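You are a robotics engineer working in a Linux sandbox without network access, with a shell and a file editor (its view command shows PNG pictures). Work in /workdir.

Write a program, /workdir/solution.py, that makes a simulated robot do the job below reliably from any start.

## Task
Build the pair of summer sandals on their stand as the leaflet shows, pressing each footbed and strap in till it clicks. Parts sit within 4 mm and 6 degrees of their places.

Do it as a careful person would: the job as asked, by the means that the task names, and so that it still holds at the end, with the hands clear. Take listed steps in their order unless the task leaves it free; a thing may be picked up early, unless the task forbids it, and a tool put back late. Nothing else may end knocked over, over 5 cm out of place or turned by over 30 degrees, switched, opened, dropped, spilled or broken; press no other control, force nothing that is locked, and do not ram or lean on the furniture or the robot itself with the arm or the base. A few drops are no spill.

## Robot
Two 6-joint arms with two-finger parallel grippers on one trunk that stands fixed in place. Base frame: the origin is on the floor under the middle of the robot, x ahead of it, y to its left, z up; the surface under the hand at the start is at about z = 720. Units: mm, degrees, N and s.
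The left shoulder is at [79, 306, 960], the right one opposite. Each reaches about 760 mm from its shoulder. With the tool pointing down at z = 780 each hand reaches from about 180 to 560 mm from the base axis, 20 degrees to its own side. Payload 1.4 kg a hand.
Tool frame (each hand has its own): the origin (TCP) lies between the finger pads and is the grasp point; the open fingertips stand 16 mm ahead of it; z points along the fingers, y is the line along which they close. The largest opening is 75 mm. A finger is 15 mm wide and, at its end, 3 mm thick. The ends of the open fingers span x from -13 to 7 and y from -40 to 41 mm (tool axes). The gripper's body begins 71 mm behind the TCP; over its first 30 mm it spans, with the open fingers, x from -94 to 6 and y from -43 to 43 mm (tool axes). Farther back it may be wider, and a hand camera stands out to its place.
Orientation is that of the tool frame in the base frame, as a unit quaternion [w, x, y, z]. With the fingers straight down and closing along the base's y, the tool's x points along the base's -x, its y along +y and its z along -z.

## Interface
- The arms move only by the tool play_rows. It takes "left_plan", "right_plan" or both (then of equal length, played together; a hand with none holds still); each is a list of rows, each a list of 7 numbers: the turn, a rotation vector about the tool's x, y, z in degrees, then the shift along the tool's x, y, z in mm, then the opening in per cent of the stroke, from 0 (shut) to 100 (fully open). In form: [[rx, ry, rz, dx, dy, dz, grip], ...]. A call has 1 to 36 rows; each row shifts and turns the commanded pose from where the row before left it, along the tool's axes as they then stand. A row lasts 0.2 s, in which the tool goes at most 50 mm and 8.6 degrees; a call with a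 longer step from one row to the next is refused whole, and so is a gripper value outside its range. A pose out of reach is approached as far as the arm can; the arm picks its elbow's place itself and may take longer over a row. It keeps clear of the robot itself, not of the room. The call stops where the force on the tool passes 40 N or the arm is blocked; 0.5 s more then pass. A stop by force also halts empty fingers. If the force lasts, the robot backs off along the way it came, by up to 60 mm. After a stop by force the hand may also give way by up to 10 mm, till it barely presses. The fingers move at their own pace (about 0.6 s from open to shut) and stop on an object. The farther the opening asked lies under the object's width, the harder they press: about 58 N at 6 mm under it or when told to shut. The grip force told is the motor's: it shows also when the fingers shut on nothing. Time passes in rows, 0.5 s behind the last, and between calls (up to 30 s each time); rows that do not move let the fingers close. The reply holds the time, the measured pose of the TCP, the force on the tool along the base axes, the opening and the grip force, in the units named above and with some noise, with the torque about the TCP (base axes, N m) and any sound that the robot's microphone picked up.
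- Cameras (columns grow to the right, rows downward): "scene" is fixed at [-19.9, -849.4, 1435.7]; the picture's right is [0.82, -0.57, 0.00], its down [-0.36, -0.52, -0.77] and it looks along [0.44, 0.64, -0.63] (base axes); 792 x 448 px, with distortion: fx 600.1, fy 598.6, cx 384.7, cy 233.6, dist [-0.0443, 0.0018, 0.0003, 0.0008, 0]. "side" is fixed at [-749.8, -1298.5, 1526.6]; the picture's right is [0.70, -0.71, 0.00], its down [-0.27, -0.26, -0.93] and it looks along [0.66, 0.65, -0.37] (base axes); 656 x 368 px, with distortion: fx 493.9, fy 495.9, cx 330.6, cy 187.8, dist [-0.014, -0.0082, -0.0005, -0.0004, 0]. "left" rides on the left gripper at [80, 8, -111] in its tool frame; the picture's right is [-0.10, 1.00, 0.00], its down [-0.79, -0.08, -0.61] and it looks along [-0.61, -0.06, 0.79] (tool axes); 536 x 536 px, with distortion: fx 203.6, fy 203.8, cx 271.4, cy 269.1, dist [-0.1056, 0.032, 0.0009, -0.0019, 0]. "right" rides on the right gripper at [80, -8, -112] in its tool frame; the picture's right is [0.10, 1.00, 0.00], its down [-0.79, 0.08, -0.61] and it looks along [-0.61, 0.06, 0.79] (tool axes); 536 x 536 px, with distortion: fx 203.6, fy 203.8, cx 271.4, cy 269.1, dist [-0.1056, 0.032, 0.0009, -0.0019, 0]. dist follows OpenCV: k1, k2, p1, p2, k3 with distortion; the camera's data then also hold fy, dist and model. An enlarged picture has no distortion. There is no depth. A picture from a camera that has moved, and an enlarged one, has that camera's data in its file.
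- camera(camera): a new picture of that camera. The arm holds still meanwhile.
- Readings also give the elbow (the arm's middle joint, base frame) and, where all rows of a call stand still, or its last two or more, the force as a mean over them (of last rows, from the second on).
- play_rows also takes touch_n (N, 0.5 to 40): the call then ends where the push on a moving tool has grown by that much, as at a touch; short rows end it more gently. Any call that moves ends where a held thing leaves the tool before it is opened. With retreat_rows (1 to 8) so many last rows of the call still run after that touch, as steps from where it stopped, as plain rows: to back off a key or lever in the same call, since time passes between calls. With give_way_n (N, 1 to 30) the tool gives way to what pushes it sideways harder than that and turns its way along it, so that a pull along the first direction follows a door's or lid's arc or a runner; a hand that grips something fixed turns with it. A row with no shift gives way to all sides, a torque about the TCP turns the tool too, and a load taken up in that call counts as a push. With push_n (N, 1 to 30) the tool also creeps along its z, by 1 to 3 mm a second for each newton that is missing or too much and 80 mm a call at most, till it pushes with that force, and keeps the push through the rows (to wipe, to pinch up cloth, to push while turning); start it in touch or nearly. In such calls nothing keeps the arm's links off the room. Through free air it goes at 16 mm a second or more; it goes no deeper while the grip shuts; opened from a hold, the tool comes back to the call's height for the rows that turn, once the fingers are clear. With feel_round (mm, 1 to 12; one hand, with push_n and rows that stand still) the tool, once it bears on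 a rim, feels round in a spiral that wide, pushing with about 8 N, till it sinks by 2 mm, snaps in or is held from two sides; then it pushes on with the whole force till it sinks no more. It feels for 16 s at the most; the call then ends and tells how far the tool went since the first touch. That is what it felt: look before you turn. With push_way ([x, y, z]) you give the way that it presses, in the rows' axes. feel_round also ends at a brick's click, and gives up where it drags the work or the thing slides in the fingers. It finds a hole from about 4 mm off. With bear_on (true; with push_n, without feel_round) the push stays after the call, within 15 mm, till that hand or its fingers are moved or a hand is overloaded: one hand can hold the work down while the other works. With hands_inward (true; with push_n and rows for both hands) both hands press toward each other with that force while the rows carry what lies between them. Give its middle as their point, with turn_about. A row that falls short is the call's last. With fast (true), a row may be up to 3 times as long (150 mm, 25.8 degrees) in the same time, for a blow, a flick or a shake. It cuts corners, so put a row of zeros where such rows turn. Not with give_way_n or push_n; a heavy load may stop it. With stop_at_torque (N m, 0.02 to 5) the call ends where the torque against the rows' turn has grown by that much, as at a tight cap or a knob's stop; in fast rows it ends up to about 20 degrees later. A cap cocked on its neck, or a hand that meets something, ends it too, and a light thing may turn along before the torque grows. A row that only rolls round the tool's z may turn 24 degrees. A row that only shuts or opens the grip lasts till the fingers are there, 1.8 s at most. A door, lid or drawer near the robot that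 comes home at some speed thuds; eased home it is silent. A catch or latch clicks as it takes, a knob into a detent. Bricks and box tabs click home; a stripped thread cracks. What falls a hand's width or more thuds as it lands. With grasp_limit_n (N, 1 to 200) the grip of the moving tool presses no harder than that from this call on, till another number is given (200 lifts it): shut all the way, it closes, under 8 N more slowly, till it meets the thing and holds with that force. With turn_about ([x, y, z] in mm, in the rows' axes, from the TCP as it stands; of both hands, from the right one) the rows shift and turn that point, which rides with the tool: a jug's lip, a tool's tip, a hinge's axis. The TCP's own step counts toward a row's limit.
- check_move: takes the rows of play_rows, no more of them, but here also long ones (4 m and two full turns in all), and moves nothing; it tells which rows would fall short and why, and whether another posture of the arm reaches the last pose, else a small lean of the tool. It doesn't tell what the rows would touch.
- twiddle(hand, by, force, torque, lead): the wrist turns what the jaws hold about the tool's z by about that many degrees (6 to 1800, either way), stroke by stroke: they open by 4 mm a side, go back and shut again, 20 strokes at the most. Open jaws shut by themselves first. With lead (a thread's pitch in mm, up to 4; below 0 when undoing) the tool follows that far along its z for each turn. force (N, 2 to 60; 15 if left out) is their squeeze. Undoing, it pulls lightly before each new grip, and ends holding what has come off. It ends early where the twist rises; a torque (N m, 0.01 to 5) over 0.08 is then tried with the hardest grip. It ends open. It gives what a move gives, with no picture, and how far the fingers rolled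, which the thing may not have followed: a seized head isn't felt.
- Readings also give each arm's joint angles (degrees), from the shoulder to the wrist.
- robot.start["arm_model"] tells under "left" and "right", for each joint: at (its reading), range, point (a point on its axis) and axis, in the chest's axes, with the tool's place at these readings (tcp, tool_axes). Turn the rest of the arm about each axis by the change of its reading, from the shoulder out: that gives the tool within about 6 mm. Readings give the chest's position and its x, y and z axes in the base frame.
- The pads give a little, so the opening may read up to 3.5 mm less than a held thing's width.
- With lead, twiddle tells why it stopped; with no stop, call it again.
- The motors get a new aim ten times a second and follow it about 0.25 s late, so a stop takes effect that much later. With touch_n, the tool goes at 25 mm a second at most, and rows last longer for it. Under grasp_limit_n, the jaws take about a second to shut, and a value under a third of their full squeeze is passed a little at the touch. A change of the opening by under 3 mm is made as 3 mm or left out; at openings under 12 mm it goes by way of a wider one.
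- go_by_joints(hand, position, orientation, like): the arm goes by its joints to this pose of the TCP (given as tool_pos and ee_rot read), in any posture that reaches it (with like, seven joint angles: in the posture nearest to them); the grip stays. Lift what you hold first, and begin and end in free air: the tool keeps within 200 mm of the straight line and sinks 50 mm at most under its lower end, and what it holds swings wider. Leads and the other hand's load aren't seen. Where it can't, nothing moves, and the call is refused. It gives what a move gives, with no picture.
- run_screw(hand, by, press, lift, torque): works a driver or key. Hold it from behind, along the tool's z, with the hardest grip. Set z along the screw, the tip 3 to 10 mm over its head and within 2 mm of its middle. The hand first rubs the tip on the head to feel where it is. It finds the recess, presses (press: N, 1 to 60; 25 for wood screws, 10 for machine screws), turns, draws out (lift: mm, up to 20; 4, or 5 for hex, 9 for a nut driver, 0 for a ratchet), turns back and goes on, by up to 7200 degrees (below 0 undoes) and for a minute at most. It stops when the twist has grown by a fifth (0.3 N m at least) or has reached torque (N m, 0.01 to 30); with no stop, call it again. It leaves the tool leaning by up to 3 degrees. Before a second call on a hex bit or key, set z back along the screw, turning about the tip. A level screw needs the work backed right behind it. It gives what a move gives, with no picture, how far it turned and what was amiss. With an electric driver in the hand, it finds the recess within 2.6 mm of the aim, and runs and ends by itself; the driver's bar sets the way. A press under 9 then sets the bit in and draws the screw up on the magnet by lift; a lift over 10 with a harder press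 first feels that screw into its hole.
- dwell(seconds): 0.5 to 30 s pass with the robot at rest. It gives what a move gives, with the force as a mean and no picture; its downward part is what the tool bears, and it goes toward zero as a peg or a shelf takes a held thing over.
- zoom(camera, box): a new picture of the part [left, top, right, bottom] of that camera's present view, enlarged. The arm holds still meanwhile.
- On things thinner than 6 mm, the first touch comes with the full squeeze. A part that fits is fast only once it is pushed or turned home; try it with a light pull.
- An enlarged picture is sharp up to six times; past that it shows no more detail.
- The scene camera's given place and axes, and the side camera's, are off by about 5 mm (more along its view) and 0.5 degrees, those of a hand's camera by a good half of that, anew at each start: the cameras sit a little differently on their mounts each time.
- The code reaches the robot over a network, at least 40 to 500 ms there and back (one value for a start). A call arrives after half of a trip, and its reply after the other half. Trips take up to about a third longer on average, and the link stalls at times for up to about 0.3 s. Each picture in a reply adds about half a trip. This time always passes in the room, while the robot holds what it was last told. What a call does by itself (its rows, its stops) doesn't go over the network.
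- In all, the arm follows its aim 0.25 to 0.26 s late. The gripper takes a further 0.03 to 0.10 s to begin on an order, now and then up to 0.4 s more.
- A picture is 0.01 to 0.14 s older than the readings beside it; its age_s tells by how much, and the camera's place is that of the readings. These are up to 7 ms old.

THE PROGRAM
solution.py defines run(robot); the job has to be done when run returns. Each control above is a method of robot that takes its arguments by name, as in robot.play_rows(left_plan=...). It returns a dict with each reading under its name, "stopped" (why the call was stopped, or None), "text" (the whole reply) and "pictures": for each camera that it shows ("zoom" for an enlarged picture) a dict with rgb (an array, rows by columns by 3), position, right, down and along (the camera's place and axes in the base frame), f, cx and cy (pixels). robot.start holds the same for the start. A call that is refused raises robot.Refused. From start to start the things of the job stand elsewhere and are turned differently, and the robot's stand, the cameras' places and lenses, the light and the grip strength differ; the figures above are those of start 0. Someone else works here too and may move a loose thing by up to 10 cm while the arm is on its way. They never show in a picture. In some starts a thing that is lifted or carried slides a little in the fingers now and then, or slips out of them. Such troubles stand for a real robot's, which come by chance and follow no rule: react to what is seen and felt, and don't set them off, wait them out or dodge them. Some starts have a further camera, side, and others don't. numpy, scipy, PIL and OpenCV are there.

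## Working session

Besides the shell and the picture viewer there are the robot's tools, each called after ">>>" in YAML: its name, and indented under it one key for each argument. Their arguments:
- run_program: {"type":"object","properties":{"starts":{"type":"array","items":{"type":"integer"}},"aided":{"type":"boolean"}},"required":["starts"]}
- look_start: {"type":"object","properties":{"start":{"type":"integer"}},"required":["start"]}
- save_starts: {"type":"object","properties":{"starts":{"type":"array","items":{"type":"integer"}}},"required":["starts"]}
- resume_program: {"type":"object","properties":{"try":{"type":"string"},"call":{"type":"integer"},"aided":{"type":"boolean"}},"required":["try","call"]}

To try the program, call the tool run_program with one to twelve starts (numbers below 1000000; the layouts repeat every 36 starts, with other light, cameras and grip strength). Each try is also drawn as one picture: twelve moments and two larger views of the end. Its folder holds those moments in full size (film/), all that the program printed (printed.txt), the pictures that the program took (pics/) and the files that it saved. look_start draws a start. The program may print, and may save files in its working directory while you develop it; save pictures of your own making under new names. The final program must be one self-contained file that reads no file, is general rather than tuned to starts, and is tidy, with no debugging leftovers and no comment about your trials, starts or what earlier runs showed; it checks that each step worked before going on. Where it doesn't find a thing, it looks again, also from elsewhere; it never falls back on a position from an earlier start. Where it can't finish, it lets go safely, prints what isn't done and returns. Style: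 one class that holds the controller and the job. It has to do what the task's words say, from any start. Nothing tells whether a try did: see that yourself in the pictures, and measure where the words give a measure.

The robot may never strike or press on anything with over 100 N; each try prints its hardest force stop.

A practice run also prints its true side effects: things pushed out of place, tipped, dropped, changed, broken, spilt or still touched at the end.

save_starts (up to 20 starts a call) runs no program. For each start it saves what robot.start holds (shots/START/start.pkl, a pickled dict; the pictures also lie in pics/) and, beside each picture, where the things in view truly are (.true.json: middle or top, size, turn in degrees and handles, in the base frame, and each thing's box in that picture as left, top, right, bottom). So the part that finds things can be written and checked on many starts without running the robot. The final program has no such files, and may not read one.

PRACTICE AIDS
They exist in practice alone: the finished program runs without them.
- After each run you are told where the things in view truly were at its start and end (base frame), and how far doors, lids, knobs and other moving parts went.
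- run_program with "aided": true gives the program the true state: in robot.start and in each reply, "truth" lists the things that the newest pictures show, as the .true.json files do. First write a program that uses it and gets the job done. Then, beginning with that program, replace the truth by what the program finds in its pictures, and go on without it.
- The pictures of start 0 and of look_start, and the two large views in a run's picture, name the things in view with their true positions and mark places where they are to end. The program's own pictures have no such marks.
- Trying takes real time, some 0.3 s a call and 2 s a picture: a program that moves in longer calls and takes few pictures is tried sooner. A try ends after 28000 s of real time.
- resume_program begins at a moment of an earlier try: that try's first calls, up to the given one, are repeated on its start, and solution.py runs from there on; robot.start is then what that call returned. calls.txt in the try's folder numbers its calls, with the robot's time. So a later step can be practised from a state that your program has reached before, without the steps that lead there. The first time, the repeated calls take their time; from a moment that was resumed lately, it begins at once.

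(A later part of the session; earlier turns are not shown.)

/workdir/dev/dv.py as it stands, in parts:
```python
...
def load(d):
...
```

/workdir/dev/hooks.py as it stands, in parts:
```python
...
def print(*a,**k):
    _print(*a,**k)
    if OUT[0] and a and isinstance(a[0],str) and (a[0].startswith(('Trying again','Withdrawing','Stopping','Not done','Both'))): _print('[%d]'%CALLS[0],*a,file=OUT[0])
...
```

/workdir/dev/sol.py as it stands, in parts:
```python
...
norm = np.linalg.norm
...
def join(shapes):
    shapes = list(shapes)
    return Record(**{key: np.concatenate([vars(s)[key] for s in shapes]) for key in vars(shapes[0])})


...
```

>>> run_program:
  starts: [22,25,7,1,3,4,6,8,10,11,17,20]
  aided: true

```text
start 22: the program ran to its end; ended at 2325 s after 1230 calls; force stops 0; side effects: sa right is still touched; picture: runs/023_start22/film.png
truly, at the start (base frame, mm): sandal stand middle [428.0, -101.0, 740.0], turned 89.0 degrees; left cork platform middle [493.0, 110.0, 741.0], turned -89.0 degrees; right cork platform middle [497.0, -310.0, 741.0], turned -89.0 degrees; left footbed middle [498.0, -437.0, 735.0], turned -89.0 degrees; red toe strap middle [578.0, -526.0, 739.0], turned 17.0 degrees; white middle strap middle [365.0, 313.0, 739.0], turned 35.0 degrees; blue instep strap middle [328.0, -357.0, 773.0], turned -89.0 degrees; right footbed middle [491.0, 237.0, 735.0], turned -89.0 degrees; red toe strap middle [501.0, 318.0, 755.0], turned 1.0 degrees; white middle strap middle [416.0, -562.0, 736.0], turned 159.0 degrees; blue instep strap middle [322.0, 153.0, 773.0], turned -89.0 degrees; floral shorts middle [409.0, 469.0, 754.0], its own corners (two of the hem, then the upper outer ends) [[399.0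, 423.0, 721.0], [528.0, 432.0, 721.0], [528.0, 536.0, 725.0], [379.0, 562.0, 722.0]], the middle of its top edge [485.0, 489.0, 721.0], 18% lying open; teal felt board middle [460.0, -100.0, 728.0], turned -89.0 degrees
truly, at the end (base frame, mm): sandal stand middle [428.0, -100.0, 740.0], turned 89.0 degrees; left cork platform middle [426.0, -163.0, 755.0], turned 89.0 degrees; right cork platform middle [354.0, -91.0, 977.0], turned 90.0 degrees; left footbed middle [426.0, -162.0, 769.0], turned 90.0 degrees; red toe strap middle [346.0, -158.0, 775.0], turned 90.0 degrees; white middle strap middle [388.0, -164.0, 783.0], turned 90.0 degrees; blue instep strap middle [328.0, -357.0, 773.0], turned -89.0 degrees; right footbed middle [348.0, -91.0, 990.0], turned 89.0 degrees; red toe strap middle [272.0, -95.0, 964.0], turned -90.0 degrees; white middle strap middle [308.0, -89.0, 988.0], turned 90.0 degrees; blue instep strap middle [345.0, -85.0, 1016.0], turned -90.0 degrees; floral shorts middle [409.0, 469.0, 754.0], its own corners (two of the hem, then the upper outer ends) [[399.0, 423.0, 721.0], [528.0, 432.0, 721.0], [528.0, 536.0, 725.0], [379.0, 562.0, 722.0]], the middle of its top edge [485.0, 489.0, 721.0], 18% lying open; teal felt board middle [460.0, -100.0, 728.0], turned -89.0 degrees; leaflet middle [761.0, -80.0, 853.0], turned -88.0 degrees
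[151] Trying again: the right platform slipped out of the fingers
[203] Trying again: the right platform slipped out of the fingers
[374] Trying again: the right footbed slipped out of the fingers
[731] Trying again: the red strap can't be put down as it is held
[791] Trying again: the red strap can't be put down as it is held
[984] Trying again: the white strap slipped out of the fingers
[1207] Trying again: no free way for the right arm
[1209] Trying again: no free way for the right arm
[1211] Trying again: no free way for the right arm
[1214] Trying again: no free way for the right arm
[1216] Trying again: no free way for the right arm
[1218] Trying again: no free way for the right arm
[1220] Trying again: no free way for the right arm
[1221] Trying again: a pose is out of the right arm's reach
[1222] Trying again: a pose is out of the right arm's reach
[1223] Trying again: a pose is out of the right arm's reach
[1224] Trying again: a pose is out of the right arm's reach
[1225] Trying again: a pose is out of the right arm's reach
[1226] Trying again: a pose is out of the right arm's reach
[1227] Trying again: a pose is out of the right arm's reach
[1228] Trying again: a pose is out of the right arm's reach
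[1229] Trying again: a pose is out of the right arm's reach
[1230] Trying again: a pose is out of the right arm's reach
[1230] Trying again: a pose is out of the right arm's reach
[1230] Trying again: a pose is out of the right arm's reach
[1230] Trying again: a pose is out of the right arm's reach
[1230] Stopping: too many tries have failed
[1230] Withdrawing: a pose is out of the right arm's reach
[1230] Withdrawing: a pose is out of the right arm's reach
[1230] Withdrawing: a pose is out of the right arm's reach
[1230] Withdrawing: a pose is out of the right arm's reach
[1230] Not done: blue strap (left sandal), blue strap (right sandal)

start 25: the program ran to its end; ended at 1176 s after 767 calls; force stops 1, the hardest at 40 N; side effects: sa left is still touched; picture: runs/023_start25/film.png
truly, at the start (base frame, mm): sandal stand middle [460.0, 0.0, 740.0], turned -90.0 degrees; left cork platform middle [490.0, 210.0, 741.0], turned -90.0 degrees; right cork platform middle [490.0, -211.0, 741.0], turned -90.0 degrees; left footbed middle [490.0, -337.0, 735.0], turned -90.0 degrees; red toe strap middle [409.0, -430.0, 736.0], turned 67.0 degrees; white middle strap middle [313.0, 387.0, 739.0], turned 163.0 degrees; blue instep strap middle [320.0, -255.0, 773.0], turned -90.0 degrees; right footbed middle [490.0, 337.0, 735.0], turned -90.0 degrees; red toe strap middle [398.0, 438.0, 739.0], turned -12.0 degrees; white middle strap middle [502.0, -512.0, 730.0], turned 100.0 degrees; blue instep strap middle [320.0, 255.0, 773.0], turned -90.0 degrees; floral shorts middle [409.0, 569.0, 754.0], its own corners (two of the hem, then the upper outer ends) [[399.0, 523.0, 721.0], [528.0, 532.0, 721.0], [528.0, 636.0, 725.0], [379.0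, 662.0, 722.0]], the middle of its top edge [485.0, 589.0, 721.0], 18% lying open
truly, at the end (base frame, mm): sandal stand middle [460.0, 0.0, 740.0], turned -90.0 degrees; left cork platform middle [463.0, 59.0, 1075.0], turned -90.0 degrees; right cork platform middle [459.0, -62.0, 755.0], turned -90.0 degrees; left footbed middle [463.0, 58.0, 1089.0], turned -91.0 degrees; red toe strap middle [544.0, 55.0, 1094.0], turned 91.0 degrees; white middle strap middle [498.0, -64.0, 783.0], turned 89.0 degrees; blue instep strap middle [320.0, -255.0, 773.0], turned -90.0 degrees; right footbed middle [459.0, -61.0, 769.0], turned -91.0 degrees; red toe strap middle [540.0, -58.0, 775.0], turned 90.0 degrees; white middle strap middle [502.0, 61.0, 1103.0], turned 91.0 degrees; blue instep strap middle [456.0, 65.0, 1113.0], turned -90.0 degrees; teal felt board middle [455.0, 0.0, 728.0], turned -90.0 degrees; leaflet middle [761.0, 33.0, 853.0], turned -88.0 degrees
[758] Trying again: no free way for the left arm
[760] Trying again: no free way for the left arm
[761] Trying again: no free way for the left arm
[762] Trying again: no free way for the left arm
[763] Trying again: no free way for the left arm
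[764] Trying again: no free way for the left arm
[765] Trying again: no free way for the left arm
[766] Trying again: no free way for the left arm
[767] Trying again: no free way for the left arm
[767] Trying again: a pose is out of the left arm's reach
[767] Trying again: a pose is out of the left arm's reach
[767] Trying again: a pose is out of the left arm's reach
[767] Trying again: a pose is out of the left arm's reach
[767] Trying again: a pose is out of the left arm's reach
[767] Trying again: a pose is out of the left arm's reach
[767] Trying again: a pose is out of the left arm's reach
[767] Trying again: a pose is out of the left arm's reach
[767] Trying again: a pose is out of the left arm's reach
[767] Trying again: a pose is out of the left arm's reach
[767] Trying again: a pose is out of the left arm's reach
[767] Stopping: too many tries have failed
[767] Withdrawing: a pose is out of the left arm's reach
[767] Withdrawing: a pose is out of the left arm's reach
[767] Withdrawing: a pose is out of the left arm's reach
[767] Withdrawing: a pose is out of the left arm's reach
[767] Not done: blue strap (left sandal), blue strap (right sandal)

start 7: the program ran to its end; ended at 1570 s after 819 calls; force stops 0; side effects: none; picture: runs/023_start7/film.png
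truly, at the start (base frame, mm): sandal stand middle [504.0, 2.0, 740.0], turned -91.0 degrees; left cork platform middle [540.0, 211.0, 741.0], turned -91.0 degrees; right cork platform middle [529.0, -209.0, 741.0], turned -91.0 degrees; left footbed middle [526.0, -336.0, 735.0], turned -91.0 degrees; red toe strap middle [563.0, -481.0, 735.0], turned 101.0 degrees; white middle strap middle [374.0, 387.0, 763.0], turned -91.0 degrees; blue instep strap middle [358.0, -249.0, 773.0], turned -91.0 degrees; right footbed middle [543.0, 338.0, 735.0], turned -91.0 degrees; red toe strap middle [555.0, 419.0, 755.0], turned -1.0 degrees; white middle strap middle [449.0, -474.0, 735.0], turned 134.0 degrees; blue instep strap middle [371.0, 260.0, 773.0], turned -91.0 degrees; floral shorts middle [459.0, 569.0, 754.0], its own corners (two of the hem, then the upper outer ends) [[449.0, 523.0, 721.0], [578.0, 532.0, 721.0], [578.0, 636.0, 725.0], [429.0, 662.0, 722.0]], the middle of its top edge [535.0, 589.0, 721.0], 18% lying open
truly, at the end (base frame, mm): sandal stand middle [505.0, 2.0, 740.0], turned -91.0 degrees; left cork platform middle [506.0, 63.0, 755.0], turned -92.0 degrees; right cork platform middle [503.0, -59.0, 755.0], turned -91.0 degrees; left footbed middle [506.0, 63.0, 769.0], turned -92.0 degrees; red toe strap middle [583.0, -57.0, 775.0], turned 89.0 degrees; white middle strap middle [545.0, 64.0, 783.0], turned 88.0 degrees; blue instep strap middle [495.0, -65.0, 793.0], turned -91.0 degrees; right footbed middle [503.0, -59.0, 769.0], turned -91.0 degrees; red toe strap middle [587.0, 57.0, 775.0], turned -91.0 degrees; white middle strap middle [541.0, -62.0, 783.0], turned 89.0 degrees; blue instep strap middle [499.0, 69.0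, 793.0], turned -92.0 degrees; floral shorts middle [459.0, 569.0, 754.0], its own corners (two of the hem, then the upper outer ends) [[449.0, 523.0, 721.0], [578.0, 532.0, 721.0], [578.0, 636.0, 725.0], [429.0, 662.0, 722.0]], the middle of its top edge [535.0, 589.0, 721.0], 18% lying open
[819] Both sandals are built.

start 1: the program ran to its end; ended at 1340 s after 782 calls; force stops 0; side effects: none; picture: runs/023_start1/film.png
truly, at the start (base frame, mm): sandal stand middle [466.0, -57.0, 740.0], turned -89.0 degrees; left cork platform middle [492.0, 154.0, 741.0], turned -89.0 degrees; right cork platform middle [500.0, -267.0, 741.0], turned -89.0 degrees; left footbed middle [603.0, -527.0, 733.0], turned -4.0 degrees; red toe strap middle [436.0, -528.0, 735.0], turned 104.0 degrees; white middle strap middle [307.0, 320.0, 738.0], turned -131.0 degrees; blue instep strap middle [331.0, -315.0, 773.0], turned -89.0 degrees; right footbed middle [490.0, 280.0, 735.0], turned -89.0 degrees; red toe strap middle [538.0, 365.0, 739.0], turned 15.0 degrees; white middle strap middle [306.0, -484.0, 735.0], turned -73.0 degrees; blue instep strap middle [322.0, 195.0, 773.0], turned -89.0 degrees; floral shorts middle [409.0, 519.0, 754.0], its own corners (two of the hem, then the upper outer ends) [[399.0, 473.0, 721.0], [528.0, 482.0, 721.0], [528.0, 586.0, 725.0], [379.0, 612.0, 722.0]], the middle of its top edge [485.0, 539.0, 721.0], 18% lying open; teal felt board middle [461.0, -57.0, 728.0], turned -89.0 degrees
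truly, at the end (base frame, mm): sandal stand middle [466.0, -57.0, 740.0], turned -89.0 degrees; left cork platform middle [465.0, 5.0, 755.0], turned -90.0 degrees; right cork platform middle [467.0, -120.0, 755.0], turned -90.0 degrees; left footbed middle [465.0, 5.0, 769.0], turned -90.0 degrees; red toe strap middle [546.0, 2.0, 775.0], turned 91.0 degrees; white middle strap middle [505.0, -122.0, 783.0], turned 90.0 degrees; blue instep strap middle [459.0, -126.0, 793.0], turned 90.0 degrees; right footbed middle [467.0, -120.0, 769.0], turned -89.0 degrees; red toe strap middle [547.0, -116.0, 775.0], turned 90.0 degrees; white middle strap middle [504.0, 7.0, 783.0], turned 90.0 degrees; blue instep strap middle [458.0, 11.0, 793.0], turned -90.0 degrees; floral shorts middle [409.0, 519.0, 754.0], its own corners (two of the hem, then the upper outer ends) [[399.0, 473.0, 721.0], [528.0, 482.0, 721.0], [528.0, 586.0, 725.0], [379.0, 612.0, 722.0]], the middle of its top edge [485.0, 539.0, 721.0], 18% lying open
[782] Both sandals are built.

start 3: the program ran to its end; ended at 1605 s after 773 calls; force stops 0; side effects: none; picture: runs/023_start3/film.png
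truly, at the start (base frame, mm): sandal stand middle [510.0, 0.0, 740.0], turned -90.0 degrees; left cork platform middle [540.0, 210.0, 741.0], turned -90.0 degrees; right cork platform middle [540.0, -211.0, 741.0], turned -90.0 degrees; left footbed middle [540.0, -337.0, 735.0], turned -90.0 degrees; red toe strap middle [595.0, -486.0, 733.0], turned 50.0 degrees; white middle strap middle [344.0, 425.0, 735.0], turned -143.0 degrees; blue instep strap middle [370.0, -255.0, 773.0], turned -90.0 degrees; right footbed middle [540.0, 337.0, 735.0], turned -90.0 degrees; red toe strap middle [608.0, 409.0, 739.0], turned -178.0 degrees; white middle strap middle [458.0, -441.0, 736.0], turned 72.0 degrees; blue instep strap middle [370.0, 255.0, 773.0], turned -90.0 degrees; floral shorts middle [459.0, 569.0, 754.0], its own corners (two of the hem, then the upper outer ends) [[449.0, 523.0, 721.0], [578.0, 532.0, 721.0], [578.0, 636.0, 725.0], [429.0, 662.0, 722.0]], the middle of its top edge [535.0, 589.0, 721.0], 18% lying open
truly, at the end (base frame, mm): sandal stand middle [510.0, 0.0, 740.0], turned -90.0 degrees; left cork platform middle [511.0, 63.0, 755.0], turned -91.0 degrees; right cork platform middle [511.0, -63.0, 755.0], turned -90.0 degrees; left footbed middle [511.0, 62.0, 769.0], turned -91.0 degrees; red toe strap middle [591.0, 58.0, 775.0], turned 89.0 degrees; white middle strap middle [344.0, 425.0, 735.0], turned -143.0 degrees; blue instep strap middle [370.0, -255.0, 773.0], turned -90.0 degrees; right footbed middle [511.0, -63.0, 769.0], turned -90.0 degrees; red toe strap middle [592.0, -59.0, 775.0], turned 90.0 degrees; white middle strap middle [676.0, 11.0, 745.0], turned 90.0 degrees; blue instep strap middle [370.0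, 255.0, 773.0], turned -90.0 degrees; floral shorts middle [459.0, 569.0, 754.0], its own corners (two of the hem, then the upper outer ends) [[449.0, 523.0, 721.0], [578.0, 532.0, 721.0], [578.0, 636.0, 725.0], [429.0, 662.0, 722.0]], the middle of its top edge [535.0, 589.0, 721.0], 18% lying open
[561] Trying again: the white strap slipped out of the fingers
[592] Trying again: the white strap slipped out of the fingers
[667] Trying again: no way to bring the white strap to its place
[676] Trying again: no way to bring the white strap to its place
[682] Trying again: no way to bring the white strap to its place
[687] Trying again: no way to bring the white strap to its place
[693] Trying again: no way to bring the white strap to its place
[699] Trying again: no way to bring the white strap to its place
[705] Trying again: no way to bring the white strap to its place
[710] Trying again: no way to bring the white strap to its place
[716] Trying again: no way to bring the white strap to its place
[722] Trying again: no way to bring the white strap to its place
[728] Trying again: no way to bring the white strap to its place
[733] Trying again: no way to bring the white strap to its place
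[739] Trying again: no way to bring the white strap to its place
[745] Trying again: no way to bring the white strap to its place
[751] Trying again: no way to bring the white strap to its place
[759] Trying again: no way to bring the white strap to its place
[764] Trying again: no way to bring the white strap to its place
[770] Trying again: no way to bring the white strap to its place
[770] Stopping: too many tries have failed
[773] Not done: white strap (left sandal), white strap (right sandal), blue strap (left sandal), blue strap (right sandal)

start 4: the program ran to its end; ended at 1342 s after 867 calls; force stops 0; side effects: none; picture: runs/023_start4/film.png
truly, at the start (base frame, mm): sandal stand middle [406.0, -12.0, 740.0], turned -90.0 degrees; left cork platform middle [436.0, 199.0, 741.0], turned -90.0 degrees; right cork platform middle [436.0, -222.0, 741.0], turned -90.0 degrees; left footbed middle [463.0, -416.0, 735.0], turned -5.0 degrees; red toe strap middle [337.0, -431.0, 739.0], turned -16.0 degrees; white middle strap middle [242.0, 376.0, 735.0], turned -178.0 degrees; blue instep strap middle [266.0, -267.0, 773.0], turned -90.0 degrees; right footbed middle [435.0, 325.0, 735.0], turned -90.0 degrees; red toe strap middle [376.0, 414.0, 739.0], turned -167.0 degrees; white middle strap middle [256.0, -476.0, 736.0], turned -121.0 degrees; blue instep strap middle [266.0, 243.0, 773.0], turned -90.0 degrees; teal felt board middle [401.0, -12.0, 728.0], turned -90.0 degrees; leaflet middle [702.0, 50.0, 853.0], turned -93.0 degrees
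truly, at the end (base frame, mm): sandal stand middle [406.0, -12.0, 740.0], turned -90.0 degrees; left cork platform middle [405.0, 51.0, 755.0], turned -90.0 degrees; right cork platform middle [406.0, -75.0, 755.0], turned -90.0 degrees; left footbed middle [405.0, 51.0, 769.0], turned -90.0 degrees; red toe strap middle [485.0, 47.0, 775.0], turned 90.0 degrees; white middle strap middle [444.0, -77.0, 783.0], turned 90.0 degrees; blue instep strap middle [398.0, -81.0, 793.0], turned -89.0 degrees; right footbed middle [406.0, -74.0, 769.0], turned -90.0 degrees; red toe strap middle [486.0, -71.0, 775.0], turned 90.0 degrees; white middle strap middle [443.0, 53.0, 783.0], turned 90.0 degrees; blue instep strap middle [397.0, 57.0, 793.0], turned -91.0 degrees; floral shorts middle [359.0, 569.0, 754.0], its own corners (two of the hem, then the upper outer ends) [[349.0, 523.0, 721.0], [478.0, 532.0, 721.0], [478.0, 636.0, 725.0], [329.0, 662.0, 722.0]], the middle of its top edge [435.0, 589.0, 721.0], 18% lying open
[867] Both sandals are built.

start 6: the program ran to its end; ended at 1518 s after 788 calls; force stops 0; side effects: none; picture: runs/023_start6/film.png
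truly, at the start (base frame, mm): sandal stand middle [467.0, -36.0, 740.0], turned -90.0 degrees; left cork platform middle [497.0, 174.0, 741.0], turned -90.0 degrees; right cork platform middle [498.0, -247.0, 741.0], turned -90.0 degrees; left footbed middle [574.0, -367.0, 735.0], turned 86.0 degrees; red toe strap middle [563.0, -499.0, 733.0], turned 15.0 degrees; white middle strap middle [349.0, 367.0, 739.0], turned -1.0 degrees; blue instep strap middle [328.0, -292.0, 773.0], turned -90.0 degrees; right footbed middle [496.0, 301.0, 735.0], turned -90.0 degrees; red toe strap middle [506.0, 382.0, 755.0], turned 0.0 degrees; white middle strap middle [461.0, -505.0, 734.0], turned 177.0 degrees; blue instep strap middle [326.0, 218.0, 773.0], turned -90.0 degrees; floral shorts middle [409.0, 519.0, 754.0], its own corners (two of the hem, then the upper outer ends) [[399.0, 473.0, 721.0], [528.0, 482.0, 721.0], [528.0, 586.0, 725.0], [379.0, 612.0, 722.0]], the middle of its top edge [485.0, 539.0, 721.0], 18% lying open
truly, at the end (base frame, mm): sandal stand middle [467.0, -36.0, 740.0], turned -90.0 degrees; left cork platform middle [467.0, 26.0, 755.0], turned -90.0 degrees; right cork platform middle [467.0, -98.0, 755.0], turned -90.0 degrees; left footbed middle [467.0, 25.0, 769.0], turned -90.0 degrees; red toe strap middle [547.0, 22.0, 775.0], turned 91.0 degrees; white middle strap middle [505.0, -100.0, 783.0], turned 90.0 degrees; blue instep strap middle [459.0, -104.0, 793.0], turned -90.0 degrees; right footbed middle [467.0, -98.0, 769.0], turned -90.0 degrees; red toe strap middle [547.0, -94.0, 775.0], turned -90.0 degrees; white middle strap middle [505.0, 28.0, 783.0], turned 90.0 degrees; blue instep strap middle [459.0,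 31.0, 793.0], turned -90.0 degrees; floral shorts middle [409.0, 519.0, 754.0], its own corners (two of the hem, then the upper outer ends) [[399.0, 473.0, 721.0], [528.0, 482.0, 721.0], [528.0, 586.0, 725.0], [379.0, 612.0, 722.0]], the middle of its top edge [485.0, 539.0, 721.0], 18% lying open
[190] Trying again: the left arm was held up on its way
[191] Trying again: the right platform slipped out of the fingers
[788] Both sandals are built.

start 8: the program ran to its end; ended at 1351 s after 852 calls; force stops 0; side effects: none; picture: runs/023_start8/film.png
truly, at the start (base frame, mm): sandal stand middle [548.0, -51.0, 740.0], turned -91.0 degrees; left cork platform middle [581.0, 159.0, 741.0], turned -91.0 degrees; right cork platform middle [574.0, -262.0, 741.0], turned -91.0 degrees; left footbed middle [576.0, -415.0, 735.0], turned 88.0 degrees; red toe strap middle [626.0, -528.0, 733.0], turned -25.0 degrees; white middle strap middle [378.0, 364.0, 733.0], turned -121.0 degrees; blue instep strap middle [403.0, -303.0, 773.0], turned -91.0 degrees; right footbed middle [551.0, 271.0, 735.0], turned -90.0 degrees; red toe strap middle [545.0, 359.0, 739.0], turned -9.0 degrees; white middle strap middle [409.0, -514.0, 736.0], turned 108.0 degrees; blue instep strap middle [412.0, 207.0, 773.0], turned -91.0 degrees; floral shorts middle [509.0, 519.0, 754.0], its own corners (two of the hem, then the upper outer ends) [[499.0, 473.0, 721.0], [628.0, 482.0, 721.0], [628.0, 586.0, 725.0], [479.0, 612.0, 722.0]], the middle of its top edge [585.0, 539.0, 721.0], 18% lying open; teal felt board middle [543.0, -50.0, 728.0], turned -91.0 degrees
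truly, at the end (base frame, mm): sandal stand middle [548.0, -51.0, 740.0], turned -91.0 degrees; left cork platform middle [549.0, 12.0, 755.0], turned -91.0 degrees; right cork platform middle [547.0, -113.0, 755.0], turned -91.0 degrees; left footbed middle [549.0, 11.0, 769.0], turned -91.0 degrees; red toe strap middle [628.0, -110.0, 775.0], turned 89.0 degrees; white middle strap middle [586.0, -115.0, 783.0], turned 89.0 degrees; blue instep strap middle [540.0, -118.0, 793.0], turned -91.0 degrees; right footbed middle [547.0, -112.0, 769.0], turned -91.0 degrees; red toe strap middle [629.0, 7.0, 775.0], turned 89.0 degrees; white middle strap middle [587.0, 13.0, 783.0], turned 89.0 degrees; blue instep strap middle [542.0, 18.0, 793.0], turned -91.0 degrees; floral shorts middle [509.0, 519.0, 754.0], its own corners (two of the hem, then the upper outer ends) [[499.0, 473.0, 721.0], [628.0, 482.0, 721.0], [628.0, 586.0, 725.0], [479.0, 612.0, 722.0]], the middle of its top edge [585.0, 539.0, 721.0], 18% lying open
[263] Trying again: the left footbed slipped out of the fingers
[852] Both sandals are built.

start 10: the program ran to its end; ended at 1750 s after 1027 calls; force stops 0; side effects: none; picture: runs/023_start10/film.png
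truly, at the start (base frame, mm): sandal stand middle [495.0, -15.0, 740.0], turned -90.0 degrees; left cork platform middle [525.0, 195.0, 741.0], turned -90.0 degrees; right cork platform middle [524.0, -226.0, 741.0], turned -90.0 degrees; left footbed middle [524.0, -352.0, 735.0], turned -90.0 degrees; red toe strap middle [621.0, -447.0, 736.0], turned -117.0 degrees; white middle strap middle [421.0, 412.0, 739.0], turned -7.0 degrees; blue instep strap middle [354.0, -270.0, 773.0], turned -90.0 degrees; right footbed middle [592.0, 328.0, 735.0], turned 87.0 degrees; red toe strap middle [535.0, 403.0, 755.0], turned 0.0 degrees; white middle strap middle [355.0, -439.0, 739.0], turned 167.0 degrees; blue instep strap middle [355.0, 240.0, 773.0], turned -90.0 degrees; floral shorts middle [459.0, 569.0, 754.0], its own corners (two of the hem, then the upper outer ends) [[449.0, 523.0, 721.0], [578.0, 532.0, 721.0], [578.0, 636.0, 725.0], [429.0, 662.0, 722.0]], the middle of its top edge [535.0, 589.0, 721.0], 18% lying open; teal felt board middle [490.0, -15.0, 728.0], turned -90.0 degrees
truly, at the end (base frame, mm): sandal stand middle [494.0, -15.0, 740.0], turned -90.0 degrees; left cork platform middle [496.0, 47.0, 755.0], turned -90.0 degrees; right cork platform middle [494.0, -76.0, 755.0], turned -91.0 degrees; left footbed middle [496.0, 46.0, 769.0], turned -90.0 degrees; red toe strap middle [575.0, -73.0, 775.0], turned 90.0 degrees; white middle strap middle [533.0, -79.0, 783.0], turned 90.0 degrees; blue instep strap middle [487.0, -82.0, 793.0], turned -91.0 degrees; right footbed middle [494.0, -76.0, 769.0], turned -90.0 degrees; red toe strap middle [576.0, 42.0, 775.0], turned -90.0 degrees; white middle strap middle [534.0,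 48.0, 783.0], turned 89.0 degrees; blue instep strap middle [488.0, 52.0, 793.0], turned -90.0 degrees; floral shorts middle [459.0, 569.0, 754.0], its own corners (two of the hem, then the upper outer ends) [[449.0, 523.0, 721.0], [578.0, 532.0, 721.0], [578.0, 636.0, 725.0], [429.0, 662.0, 722.0]], the middle of its top edge [535.0, 589.0, 721.0], 18% lying open
[557] Trying again: the red strap isn't where it was
[666] Trying again: no way to bring the right platform to its place
[1027] Both sandals are built.

start 11: the program ran to its end; ended at 1433 s after 838 calls; force stops 0; side effects: none; picture: runs/023_start11/film.png
truly, at the start (base frame, mm): sandal stand middle [521.0, -94.0, 740.0], turned -87.0 degrees; left cork platform middle [541.0, 118.0, 741.0], turned -87.0 degrees; right cork platform middle [561.0, -303.0, 741.0], turned -87.0 degrees; left footbed middle [567.0, -429.0, 735.0], turned -87.0 degrees; red toe strap middle [627.0, -587.0, 730.0], turned -109.0 degrees; white middle strap middle [333.0, 0.0, 736.0], turned -77.0 degrees; blue instep strap middle [393.0, -356.0, 773.0], turned -87.0 degrees; right footbed middle [534.0, 244.0, 735.0], turned -87.0 degrees; red toe strap middle [541.0, 325.0, 755.0], turned 3.0 degrees; white middle strap middle [545.0, -583.0, 730.0], turned 152.0 degrees; blue instep strap middle [369.0, 154.0, 773.0], turned -87.0 degrees; floral shorts middle [459.0, 469.0, 754.0], its own corners (two of the hem, then the upper outer ends) [[449.0, 423.0, 721.0], [578.0, 432.0, 721.0], [578.0, 536.0, 725.0], [429.0, 562.0, 722.0]], the middle of its top edge [535.0, 489.0, 721.0], 18% lying open; teal felt board middle [516.0, -94.0, 728.0], turned -87.0 degrees
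truly, at the end (base frame, mm): sandal stand middle [521.0, -94.0, 740.0], turned -87.0 degrees; left cork platform middle [517.0, -32.0, 755.0], turned -88.0 degrees; right cork platform middle [523.0, -155.0, 755.0], turned -87.0 degrees; left footbed middle [517.0, -33.0, 769.0], turned -88.0 degrees; red toe strap middle [603.0, -147.0, 775.0], turned 92.0 degrees; white middle strap middle [561.0, -155.0, 783.0], turned 93.0 degrees; blue instep strap middle [516.0, -161.0, 793.0], turned -87.0 degrees; right footbed middle [523.0, -155.0, 769.0], turned -87.0 degrees; red toe strap middle [598.0, -33.0, 775.0], turned -87.0 degrees; white middle strap middle [556.0, -29.0, 783.0], turned 92.0 degrees; blue instep strap middle [509.0, -27.0, 793.0], turned -88.0 degrees; floral shorts middle [459.0, 469.0, 754.0], its own corners (two of the hem, then the upper outer ends) [[449.0, 423.0, 721.0], [578.0, 432.0, 721.0], [578.0, 536.0, 725.0], [429.0, 562.0, 722.0]], the middle of its top edge [535.0, 489.0, 721.0], 18% lying open
[153] Trying again: there is no room for the fingers at the left platform
[838] Both sandals are built.

start 17: the program ran to its end; ended at 1370 s after 816 calls; force stops 0; side effects: none; picture: runs/023_start17/film.png
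truly, at the start (base frame, mm): sandal stand middle [387.0, -98.0, 740.0], turned -91.0 degrees; left cork platform middle [419.0, 112.0, 741.0], turned -91.0 degrees; right cork platform middle [414.0, -309.0, 741.0], turned -91.0 degrees; left footbed middle [413.0, -435.0, 735.0], turned -91.0 degrees; red toe strap middle [281.0, -571.0, 730.0], turned -166.0 degrees; white middle strap middle [251.0, 286.0, 763.0], turned -91.0 degrees; blue instep strap middle [244.0, -351.0, 773.0], turned -91.0 degrees; right footbed middle [488.0, 233.0, 735.0], turned 87.0 degrees; red toe strap middle [431.0, 319.0, 755.0], turned -1.0 degrees; white middle strap middle [432.0, -534.0, 741.0], turned -20.0 degrees; blue instep strap middle [250.0, 159.0, 773.0], turned -91.0 degrees; floral shorts middle [309.0, 469.0, 754.0], its own corners (two of the hem, then the upper outer ends) [[299.0, 423.0, 721.0], [428.0, 432.0, 721.0], [428.0, 536.0, 725.0], [279.0, 562.0, 722.0]], the middle of its top edge [385.0, 489.0, 721.0], 18% lying open; teal felt board middle [382.0, -98.0, 728.0], turned -91.0 degrees; leaflet middle [665.0, -100.0, 853.0], turned -90.0 degrees
truly, at the end (base frame, mm): sandal stand middle [387.0, -98.0, 740.0], turned -91.0 degrees; left cork platform middle [387.0, -36.0, 755.0], turned -91.0 degrees; right cork platform middle [387.0, -161.0, 755.0], turned -90.0 degrees; left footbed middle [387.0, -36.0, 769.0], turned -91.0 degrees; red toe strap middle [467.0, -40.0, 775.0], turned 89.0 degrees; white middle strap middle [425.0, -163.0, 783.0], turned -91.0 degrees; blue instep strap middle [379.0, -167.0, 793.0], turned 89.0 degrees; right footbed middle [387.0, -161.0, 769.0], turned -90.0 degrees; red toe strap middle [468.0, -158.0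, 775.0], turned -90.0 degrees; white middle strap middle [425.0, -34.0, 783.0], turned 89.0 degrees; blue instep strap middle [379.0, -30.0, 793.0], turned -90.0 degrees; floral shorts middle [309.0, 469.0, 754.0], its own corners (two of the hem, then the upper outer ends) [[299.0, 423.0, 721.0], [428.0, 432.0, 721.0], [428.0, 536.0, 725.0], [279.0, 562.0, 722.0]], the middle of its top edge [385.0, 489.0, 721.0], 18% lying open
[816] Both sandals are built.

start 20: the program ran to its end; ended at 1421 s after 827 calls; force stops 0; side effects: none; picture: runs/023_start20/film.png
truly, at the start (base frame, mm): sandal stand middle [380.0, -121.0, 740.0], turned -91.0 degrees; left cork platform middle [412.0, 89.0, 741.0], turned -91.0 degrees; right cork platform middle [408.0, -332.0, 741.0], turned -91.0 degrees; left footbed middle [479.0, -467.0, 735.0], turned -97.0 degrees; red toe strap middle [244.0, -588.0, 730.0], turned -179.0 degrees; white middle strap middle [249.0, 315.0, 735.0], turned -158.0 degrees; blue instep strap middle [237.0, -374.0, 773.0], turned -91.0 degrees; right footbed middle [414.0, 216.0, 735.0], turned -91.0 degrees; red toe strap middle [410.0, 327.0, 736.0], turned 86.0 degrees; white middle strap middle [347.0, -597.0, 730.0], turned -176.0 degrees; blue instep strap middle [243.0, 136.0, 773.0], turned -91.0 degrees; floral shorts middle [309.0, 469.0, 753.0], its own corners (two of the hem, then the upper outer ends) [[299.0, 423.0, 721.0], [428.0, 432.0, 721.0], [427.0, 536.0, 725.0], [279.0, 562.0, 722.0]], the middle of its top edge [385.0, 489.0, 721.0], 18% lying open; teal felt board middle [375.0, -121.0, 728.0], turned -91.0 degrees
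truly, at the end (base frame, mm): sandal stand middle [380.0, -121.0, 740.0], turned -91.0 degrees; left cork platform middle [382.0, -60.0, 755.0], turned -91.0 degrees; right cork platform middle [380.0, -183.0, 755.0], turned -90.0 degrees; left footbed middle [382.0, -60.0, 769.0], turned -91.0 degrees; red toe strap middle [461.0, -179.0, 775.0], turned 89.0 degrees; white middle strap middle [419.0, -185.0, 783.0], turned 90.0 degrees; blue instep strap middle [373.0, -189.0, 793.0], turned 89.0 degrees; right footbed middle [380.0, -183.0, 769.0], turned -90.0 degrees; red toe strap middle [462.0, -64.0, 775.0], turned 89.0 degrees; white middle strap middle [420.0, -58.0, 783.0], turned 90.0 degrees; blue instep strap middle [374.0, -54.0, 793.0], turned -91.0 degrees; floral shorts middle [309.0, 469.0, 753.0], its own corners (two of the hem, then the upper outer ends) [[299.0, 423.0, 721.0], [428.0, 432.0, 721.0], [428.0, 536.0, 725.0], [279.0, 562.0, 722.0]], the middle of its top edge [385.0, 489.0, 721.0], 18% lying open
[827] Both sandals are built.
```

```bash
cd /workdir; python3 dev/lg.py 023s25 715 760 | cut -c1-900; echo; python3 dev/lg.py 023s22 1160 1208 | cut -c1-900
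```

```text
 r:lp.74/91 l:bs.95/75 r:bs.76/147 l:lp.74/85 r:lp.69/83 r:lp.48/75!5 l:bs.97/60 r:bs.79/110 in:True [0.2 0.5 -0.5 0. 0.5 1.1] s0.9(1) l:ST.95/85 r:ST.84/63 l:lp.73/112 r:lp.72/83 plat [1.1 1.5] l:bs.96/83 r:bs.73/121 in:True [0.1 0.6 0.2 -0.1 -0.2 1.4]
[733 t=1107] PRESS blue strap [0. 0. 72.3] l:ST.58/64 l:ST.74/96!4 l:bs.75/130 s0.7(1) [742] HEARD snap [[-0.1, 0.0, 11.4]] l:ST.66/57 l:ST.67/58 l:lp.78/132 plat [1.5 4.7] clicked True in:False [-1.8 0.2 -0.2 1.4 0. 1.3]
[747 t=1130] TAKE left left platform at [452.2 61.6 742.1] w 53.4 toolz [5. 0. -9.] cost 3.3 q [37. 36. 110. 11. 107. 39.] l:lp.67/138 l:lp.40/94!13 s1.2(1) s0.7(1) s2.0(2) l:lp.60/56 l:lp.59/77!4
[758 t=1147] PUT left left platform REST [474.3 320. 728.5] opening 54.2 toolz [3. -3. -9.] cost 0.0 q [-15. 36. 115. 12. 66. -52.]
Trying again: no free way for the left arm
[758 t=1147] BACK OFF
[760 t=1152] PUT left left platform REST [474.3 320. 728.5] opening 54.2 toolz [3. -3. -9.] cost 0.0 q [-15. 36. 115. 12. 66. -52.]
Trying again: no free way for the left arm
[760 t=1152] BACK OFF

 r:rp.77/63 s3.3(3) s0.8(3) r:ST.00/0 r:rp.69/46!3 r:rp.52/49!8 s1.8(2) r:ST.00/0 r:rp.57/54 r:rp.53/48!10 s1.6(2) r:ST.00/0 r:rp.60/56 r:rp.48/49!6 s0.8(2) r:ST.00/0 r:rp.57/56 r:rp.41/59!13 s3.2(2) s0.9(1) r:ST.95/30 r:rp.41/67!3 r:rp.48/57!10 now [3.8 3.5] in:False [0.8 -0.9 0.1 3.8 0.4 1.9]
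[1194 t=2255] TAKE right right platform at [420.3 -37.7 745.2] w 53.4 toolz [1. 0. -10.] cost 4.1 q [32. 61. 59. 51. 93. 38.] r:rp.39/83 r:rp.54/53!12 s1.3(2) s1.2(3) s4.6(1) r:rp.23/75 r:rp.33/47!6
[1207 t=2275] PUT right right platform REST [401.7 -360.4 728.7] opening 54.3 toolz [0. -1. -10.] cost 0.1 q [-17. 40. 105. 29. 97. 60.]
Trying again: no free way for the right arm
[1207 t=2275] BACK OFF
```

```bash
cd /workdir; python3 dev/lg.py 023s3 520 680 | cut -c1-420
```

```text
 r:ST.89/54 r:rp.66/64 r:rp.64/62!4 s1.6(2) r:ST.86/57 r:rp.65/70 r:rp.65/67 r:ST.82/81 r:rp.76/195 now [1.1 1.1] in:True [-0.2 -0.2 -0.1 0.2 0.2 1.6]
[534 t=957] PRESS red strap [0. 0. 34.8] r:ST.82/21 r:rs.90/125 s1.8(1) [542] HEARD snap [[-0.4, 0.0, 11.8]] r:ST.89/19 r:rp.73/138 plat [1.4 1.2] clicked True
[547 t=975] TAKE right white strap at [449.3 -435.9 735.1] w 2.6 toolz [0. -2. -10.] cost 3.0 q [-21. 52. 82. 43. 98. 88.] r:ws.89/161 s1.7(3) s0.9(1) s1.5(1) r:ws.86/152
[559 t=995] PUT right white strap left opening 2.9 toolz [10. -3. -0.] cost 1.5 q [49. 74. 87. -68. 154. 94.]
[561] stopped in row 5 (right hand): the held thing left the tool; the comma [[-1.1, 0.6, 0.8]]
Trying again: the white strap slipped out of the fingers
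[561 t=1007] BACK OFF
[563 t=1009] LOCATE white strap
[563 t=1009] OVERVIEW right [455 -339]
FOUND white strap [433.1 -385.6 738.7] off truth [8.6 -0.8 -0.4]
[571 t=1016] CONFIRM white strap r:ws.91/184 r:ws.90/178 r:BO.89/42 sure True
[576 t=1027] LOCATE blue strap
[576 t=1027] CONFIRM blue strap r:bs.80/114!3 r:bs.79/108 r:BO.91/124 sure True
[581 t=1037] TAKE right white strap at [432. -384.9 739.1] w 2.6 toolz [1. -1. -10.] cost 3.2 q [-11. 50. 88. 41. 92. 42.] r:ws.88/141 s1.2(1) s1.8(1) r:ws.84/139
[590 t=1052] PUT right white strap left opening 2.9 toolz [10. -1. -0.] cost 1.5 q [46. 71. 94. -73. 141. 93.] [592] HEARD thud stopped in row 15 (right hand): the held thing left the tool; the comm [[0.4, 0.7, 0.1]]
Trying again: the white strap slipped out of the fingers
[592 t=1065] BACK OFF
[594 t=1067] LOCATE left platform
[594 t=1067] CONFIRM left platform l:lp.68/148 l:lp.67/148 l:lp.84/191 l:BO.92/60 sure True
[602 t=1094] LOCATE right platform
[602 t=1094] CONFIRM right platform r:rp.78/200 r:rp.79/216 r:BO.80/42 sure True
[610 t=1118] LOCATE white strap
[610 t=1118] OVERVIEW right [530 -5]
FOUND white strap [652.9 13.9 748.3] off truth [-6.1 1.7 0.4]
[618 t=1131] CONFIRM white strap l:ws.31/144!11 l:ws.31/143!11 l:ws.32/145!5 l:ws.31/158!9 sure False
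[627 t=1174] OVERVIEW right [530 -5]
FOUND white strap [679.3 -126.1 761.6] off truth [-3.9 -150.7 24.4]
[635 t=1183] CONFIRM white strap r:ws.47/79!30 r:ws.45/80!22 r:ws.34/58!6 r:ws.42/76!12 r:ws.16/134!4 r:ws.37/89!22 sure False
[641 t=1203] OVERVIEW right [530 -5]
FOUND white strap [602.4 -179.8 819.6] off truth [-72.7 -173.5 73.1]
[648 t=1208] CONFIRM white strap r:ws.29/79!37 r:ws.46/76!41 r:ws.34/127!15 r:ws.32/133!12 sure False
[652 t=1226] OVERVIEW right [530 -5]
FOUND white strap [668.5 15.4 739.9] off truth [8.9 4.6 0.5]
[659 t=1235] CONFIRM white strap l:ws.77/181!7 l:ws.75/182 l:BO.85/37 sure True
Trying again: no way to bring the white strap to its place
[667 t=1266] BACK OFF
[669 t=1279] LOCATE white strap
[669 t=1279] CONFIRM white strap l:ws.26/83!11 l:ws.46/40!16 l:ws.67/140 l:ws.65/144 l:ws.63/95 l:ws.64/95 l:BO.00/0 sure True
Trying again: no way to bring the white strap to its place
[676 t=1293] BACK OFF
[677 t=1304] LOCATE white strap
[677 t=1304] CONFIRM white strap l:ws.68/159 l:ws.69/152
```

```bash
cd /workdir; cat dev/th.py | head -20; python3 dev/th.py 023s25 690 760 | grep -i -E "platform|stand" | cut -c1-200; echo; python3 dev/th.py 023s22 1000 1208 | grep -i -E "platform|stand"| cut -c1-200; python3 dev/lg.py 023s22 1090 1165 | cut -c1-700
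```

```text
"""th.py RUN: truth history"""
import sys,glob,pickle,numpy as np
d=sorted(glob.glob('/workdir/runs/%s*'%sys.argv[1].replace('s','_start')),key=len)[0]
L=pickle.load(open(d+'/fits.pkl','rb'));last={};hi=int(sys.argv[3]) if len(sys.argv)>3 else 1e9;lo=int(sys.argv[2]) if len(sys.argv)>2 else 0
seen=set()
for f in L:
    for t in f['truth']:
        k=(t['name'],tuple(np.round(np.array(t['centre'])/4)));c=np.array(t['centre'])
        old=last.setdefault(t['name'],[])
        if not any(np.linalg.norm(c-o)<4 for o in old):
            if lo<=f['call']<=hi and len(old)>=(2 if 'strap' in t['name'] else 1): print(f['call'],t['name'],t['centre'],t['yaw'],t.get('tilt'))
            old.append(c)
758 left cork platform [457.0, 63.0, 792.0] -90.0 1

1207 right cork platform [429.0, -39.0, 779.0] 90.0 12
 r:ST.99/26 r:lp.83/111 now [0.8 2.3] in:True [0. -0. 0.5 0.2 -0.3 1.7]
[1096 t=2106] PRESS white strap [0. 0. 51.6] r:ST.72/56 r:ws.87/104 s0.7(1) [1105] HEARD snap [[0.8, 0.1, 15.0]] r:ST.78/52 r:lp.77/141 plat [0.6 1.5] clicked True
[1110 t=2127] TAKE right blue strap at [318.5 151. 741.9] w 19.9 toolz [0. 5. -9.] cost 3.0 q [58. 45. 81. 24. 74. -27.] r:bs.97/83!4 s1.0(1) s0.7(1) s1.8(1) r:bs.94/90
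[1120 t=2148] PUT right blue strap right opening 19.2 toolz [0. 5. -9.] cost 0.5 q [31. 34. 93. 32. 65. -53.] r:bs.94/89 r:ST.84/24 l:bs.75/145 l:ST.87/32 r:rp.66/128 r:rp.74/115 l:rp.75/87 r:bs.93/89 l:bs.77/145 s1.0(3) r:rp.69/84 r:rp.66/91 l:rp.72/82 r:bs.95/83 l:bs.72/145 s1.9(4) s1.0(1) r:rp.71/83 l:rp.73/77 r:bs.95/68 l:bs.74/94 in:True [-0.4 -0.2 -0.3 -0.1 0.1 1.3] s1.1(1) r:ST.81/31 l:ST.75/36 r:rp.62/93 r:rp.66/102 l:rp.74/74 plat [2.4 1.2] r:bs.97/78 l:bs.70/109 l:bs.82/109!5 in:False [-0.2 0.3 0.4 2. -1.1 -0.8]
[1159 t=2199] STRAIGHTEN right right platform [2.4 1.2] r:rp.77/63 s3.3(3) s0.8(3)
```

```bash
cd /workdir; grep -h -c STRAIGHTEN runs/023_*/log.txt | tr '\n' ' '; echo; grep -H -E "STRAIGHTEN" runs/023_*/log.txt | sed 's/runs.023_start//;s/.log.txt//' | cut -c1-100; for d in runs/023_*; do echo -n "${d#*start}: "; grep -h "plat \[" $d/log.txt | sed 's/ *plat //;s/\[ */[/;s/  */,/' | tr '\n' ' '; echo; done | cut -c1-330
```

```text
0 2 0 0 0 3 2 1 3 1 1 1 
10:[647 t=1143] STRAIGHTEN right right platform [3.  0.4]
10:[671 t=1196] STRAIGHTEN right right platform [3.5 1.6]
22:[432 t=912] STRAIGHTEN right right platform [3.  1.2]
22:[1062 t=2042] STRAIGHTEN right left platform [2.6 0.5]
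22:[1159 t=2199] STRAIGHTEN right right platform [2.4 1.2]
25:[293 t=495] STRAIGHTEN right right platform [2.4 1.3]
25:[374 t=579] STRAIGHTEN left left platform [2.4 0.6]
3:[512 t=914] STRAIGHTEN right right platform [2.5 1.2]
4:[531 t=857] STRAIGHTEN left left platform [2.5 1.3]
4:[616 t=978] STRAIGHTEN right right platform [2.6 1.4]
4:[698 t=1104] STRAIGHTEN left left platform [3.4 1.6]
6:[215 t=485] STRAIGHTEN right right platform [2.6 0.5]
7:[460 t=930] STRAIGHTEN right right platform [3. 1.]
8:[542 t=883] STRAIGHTEN left left platform [4.4 2.6]
1: [1.8,0.9] [1.6,0.8] [1.8,0.7] [1.1,0.7] [1.9,0.9] [1.2,1. ] [0.8,1. ] [1.,1.] [1.4,1.2] [1.4,1.2] [2.,1.] [1.2,1. ] [1.2,1.2] [0.9,1.2] [1.5,1. ] [0.7,1. ] 
10: [0.6,0.8] [0.9,0.8] [1.,0.9] [1.4,0.9] [5.,3.7] [3.,0.4] [0.3,0.8] [1.4,1.1] [1.4,1.1] [0.8,1.3] [1.3,1.2] [0.3,1.1] [0.3,1.2] [0.8,1.1] [1.,1.] [1.1,1.2] [1.5,1.2] 
11: [0.7,1.7] [1.2,1.7] [0.5,1.6] [1.2,1.6] [1.7,1.7] [1.4,1.6] [0.6,1.9] [2.3,1.9] [1.9,2. ] [1.2,2. ] [1.2,1.7] [1.5,1.7] [1.4,1.9] [1.1,2. ] [1.1,1.5] [1.5,1.5] 
17: [1.4,0.4] [1.4,0.3] [1.,1.9] [1.6,1.9] [1.9,1.9] [2.2,2. ] [1.6,0.4] [1.2,0.5] [1.7,1.9] [1.7,1.9] [1.7,0.7] [1.1,0.7] [1.1,1.9] [0.8,1.9] [1.1,0.6] [1.1,0.7] 
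20: [1.3,1.1] [0.8,1.1] [0.6,1. ] [0.8,1. ] [0.7,1.3] [0.6,1.3] [0.9,1.3] [0.9,1.3] [0.9,1.2] [0.7,1.2] [1.,1.4] [0.9,1.5] [1.1,1.2] [1.4,1.2] [1.2,1.5] [1.1,1.5] 
22: [0.7,1.3] [3.,3.7] [1.7,0.5] [2.1,0.4] [2.,0.5] [2.2,0.5] [1.2,0.9] [1.3,0.9] [1.4,0.8] [0.6,0.9] [2.6,0.5] [0.6,1.5] [2.4,1.2] 
25: [1.9,1.4] [2.4,1.3] [2.3,0.6] [1.7,0.3] [1.,0.9] [0.8,0.9] [1.1,1.3] [1.5,1.4] [1.1,1.3] [1.4,1.4] [1.7,1.8] [0.8,1.8] [1.1,1.5] [1.5,4.7] 
3: [1.3,0.9] [0.7,0.9] [1.8,1. ] [1.6,1. ] [1.5,1.2] [2.4,1.2] [2.4,1.2] [1.4,1.2] 
4: [1.6,1.1] [1.7,1. ] [1.3,1.2] [1.3,1.1] [2.2,1.3] [1.1,1.3] [2.6,1.3] [1.9,1.2] [2.6,1.4] [0.6,1. ] [3.5,1.7] [1.3,1. ] [1.,1.] [0.6,1. ] [1.4,1.1] [1.,1.1] 
6: [1.7,1.1] [0.8,1.1] [1.8,0.3] [1.6,0.3] [0.8,1. ] [1.4,1.1] [0.8,0.5] [1.3,0.5] [0.7,1.1] [0.6,1.2] [1.,0.7] [0.3,0.7] [0.5,1.3] [1.4,1.2] [0.6,0.8] [0.6,0.8] 
7: [1.3,0.6] [1.4,0.6] [1.1,0.8] [1.1,0.9] [2.,0.9] [3.,1.] [1.5,0.7] [0.5,0.8] [0.9,0.7] [1.4,0.7] [0.6,0.8] [1.4,0.9] [0.9,0.9] [1.8,0.9] [1.4,1. ] [1.8,1. ] 
8: [1.8,1. ] [1.6,0.9] [1.1,1.2] [0.4,1.1] [1.2,1. ] [0.7,1. ] [4.3,2.6] [1.,1.1] [0.8,1.1] [1.3,1.2] [1.8,1. ] [0.5,1.1] [0.5,1.5] [0.3,1.4] [2.2,1.1] [0.9,1.1] 
```

```bash
cd /workdir; cat > dev/pl.py <<'EOF'
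"""pl.py RUN: true platform offsets (along toe, sideways, z) over a run"""
import sys,glob,pickle,numpy as np,re
for d in sorted(glob.glob('/workdir/runs/%s_*'%sys.argv[1])):
    L=pickle.load(open(d+'/fits.pkl','rb'));out={'left':[],'right':[]};st=None
    for f in L:
        for t in f['truth']:
            if 'stand' in t['name']: st=t
        for t in f['truth']:
            if 'platform' in t['name'] and st:
                y=np.radians(st['yaw']);R=np.array([[np.cos(y),np.sin(y)],[-np.sin(y),np.cos(y)]]);side=t['name'].split()[0]
                v=R@(np.array(t['centre'])-st['centre'])[:2]-(62.3*(1 if side=='right' else -1),0);z=t['centre'][2]-755
                if np.linalg.norm(v)<15 and abs(z)<4:
                    o=out[side]
                    if not o or np.linalg.norm(o[-1][1]-v)>1.6 or abs(z-o[-1][2])>1.5: o.append((f['call'],v,z))
    print(d.split('start')[1],' | '.join(s[0]+' '+' '.join('%d:(%.0f,%.0f%s)'%(c,*v,',z%d'%z if z else '') for c,v,z in o) for s,o in out.items()))
EOF
python3 dev/pl.py 023; python3 dev/pl.py 022
```

```text
1 l 166:(1,2,z3) 175:(0,1) | r 217:(-0,1,z1) 226:(2,1)
10 l 235:(1,0) 526:(0,2) | r 192:(-0,-1) 480:(2,-5) 541:(-0,-0)
11 l 195:(1,0,z3) 204:(0,0) | r 241:(-1,-1)
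17 l 178:(1,-1,z3) 187:(1,-2) 390:(-1,-2) | r 224:(-1,1) 310:(1,1)
20 l 181:(1,-1,z3) 190:(0,-0) | r 225:(-0,1)
22 l 327:(1,-0,z1) 1057:(0,-2) 1085:(0,-0) | r 250:(2,1) 528:(-0,1) 566:(-0,-3,z1) 583:(-0,0) 1176:(1,1,z2) 1193:(-0,1)
25 l 176:(-1,-1) | r 216:(-1,-0,z2) 225:(-1,-0) 270:(-0,-2) 314:(-0,-0,z1)
3 l 225:(0,2,z3) 234:(-1,1) | r 174:(-1,1) 497:(1,2)
4 l 198:(0,1,z2) 207:(0,0) 546:(-2,-1,z1) | r 247:(-1,-0,z1) 362:(1,1)
6 l 166:(1,0) | r 188:(-0,-3) 230:(-0,-3,z2) 234:(-0,-0,z3) 241:(-0,-0)
7 l 181:(1,1,z3) 190:(0,1) | r 227:(-1,2,z3) 245:(-0,-1,z1) 439:(-0,-3) 472:(-0,-2,z2) 489:(-1,-2)
8 l 171:(0,1) 327:(-2,1) | r 216:(-1,-1)
0 l 173:(1,-0,z1) 647:(-1,1) | r 218:(-0,1)
12 l 174:(1,1,z3) 183:(0,1) 345:(1,-1) | r 217:(-0,1)
2 l 173:(0,0,z3) 182:(-1,0) | r 217:(-1,-0) 232:(-1,1,z2) 240:(-1,1)
22 l 400:(0,-0) | r 188:(1,1,z1) 753:(1,-1)
25 l 160:(1,0) | r 238:(-0,-0,z1) 283:(-0,-4) 292:(-2,-5)
30 l 193:(-1,0) | r 250:(-0,1)
5 l 194:(-1,-0) | r 266:(-1,0) 461:(-1,-2)
9 l 208:(1,-1,z1) 501:(-1,1) | r 170:(-0,-0)
```

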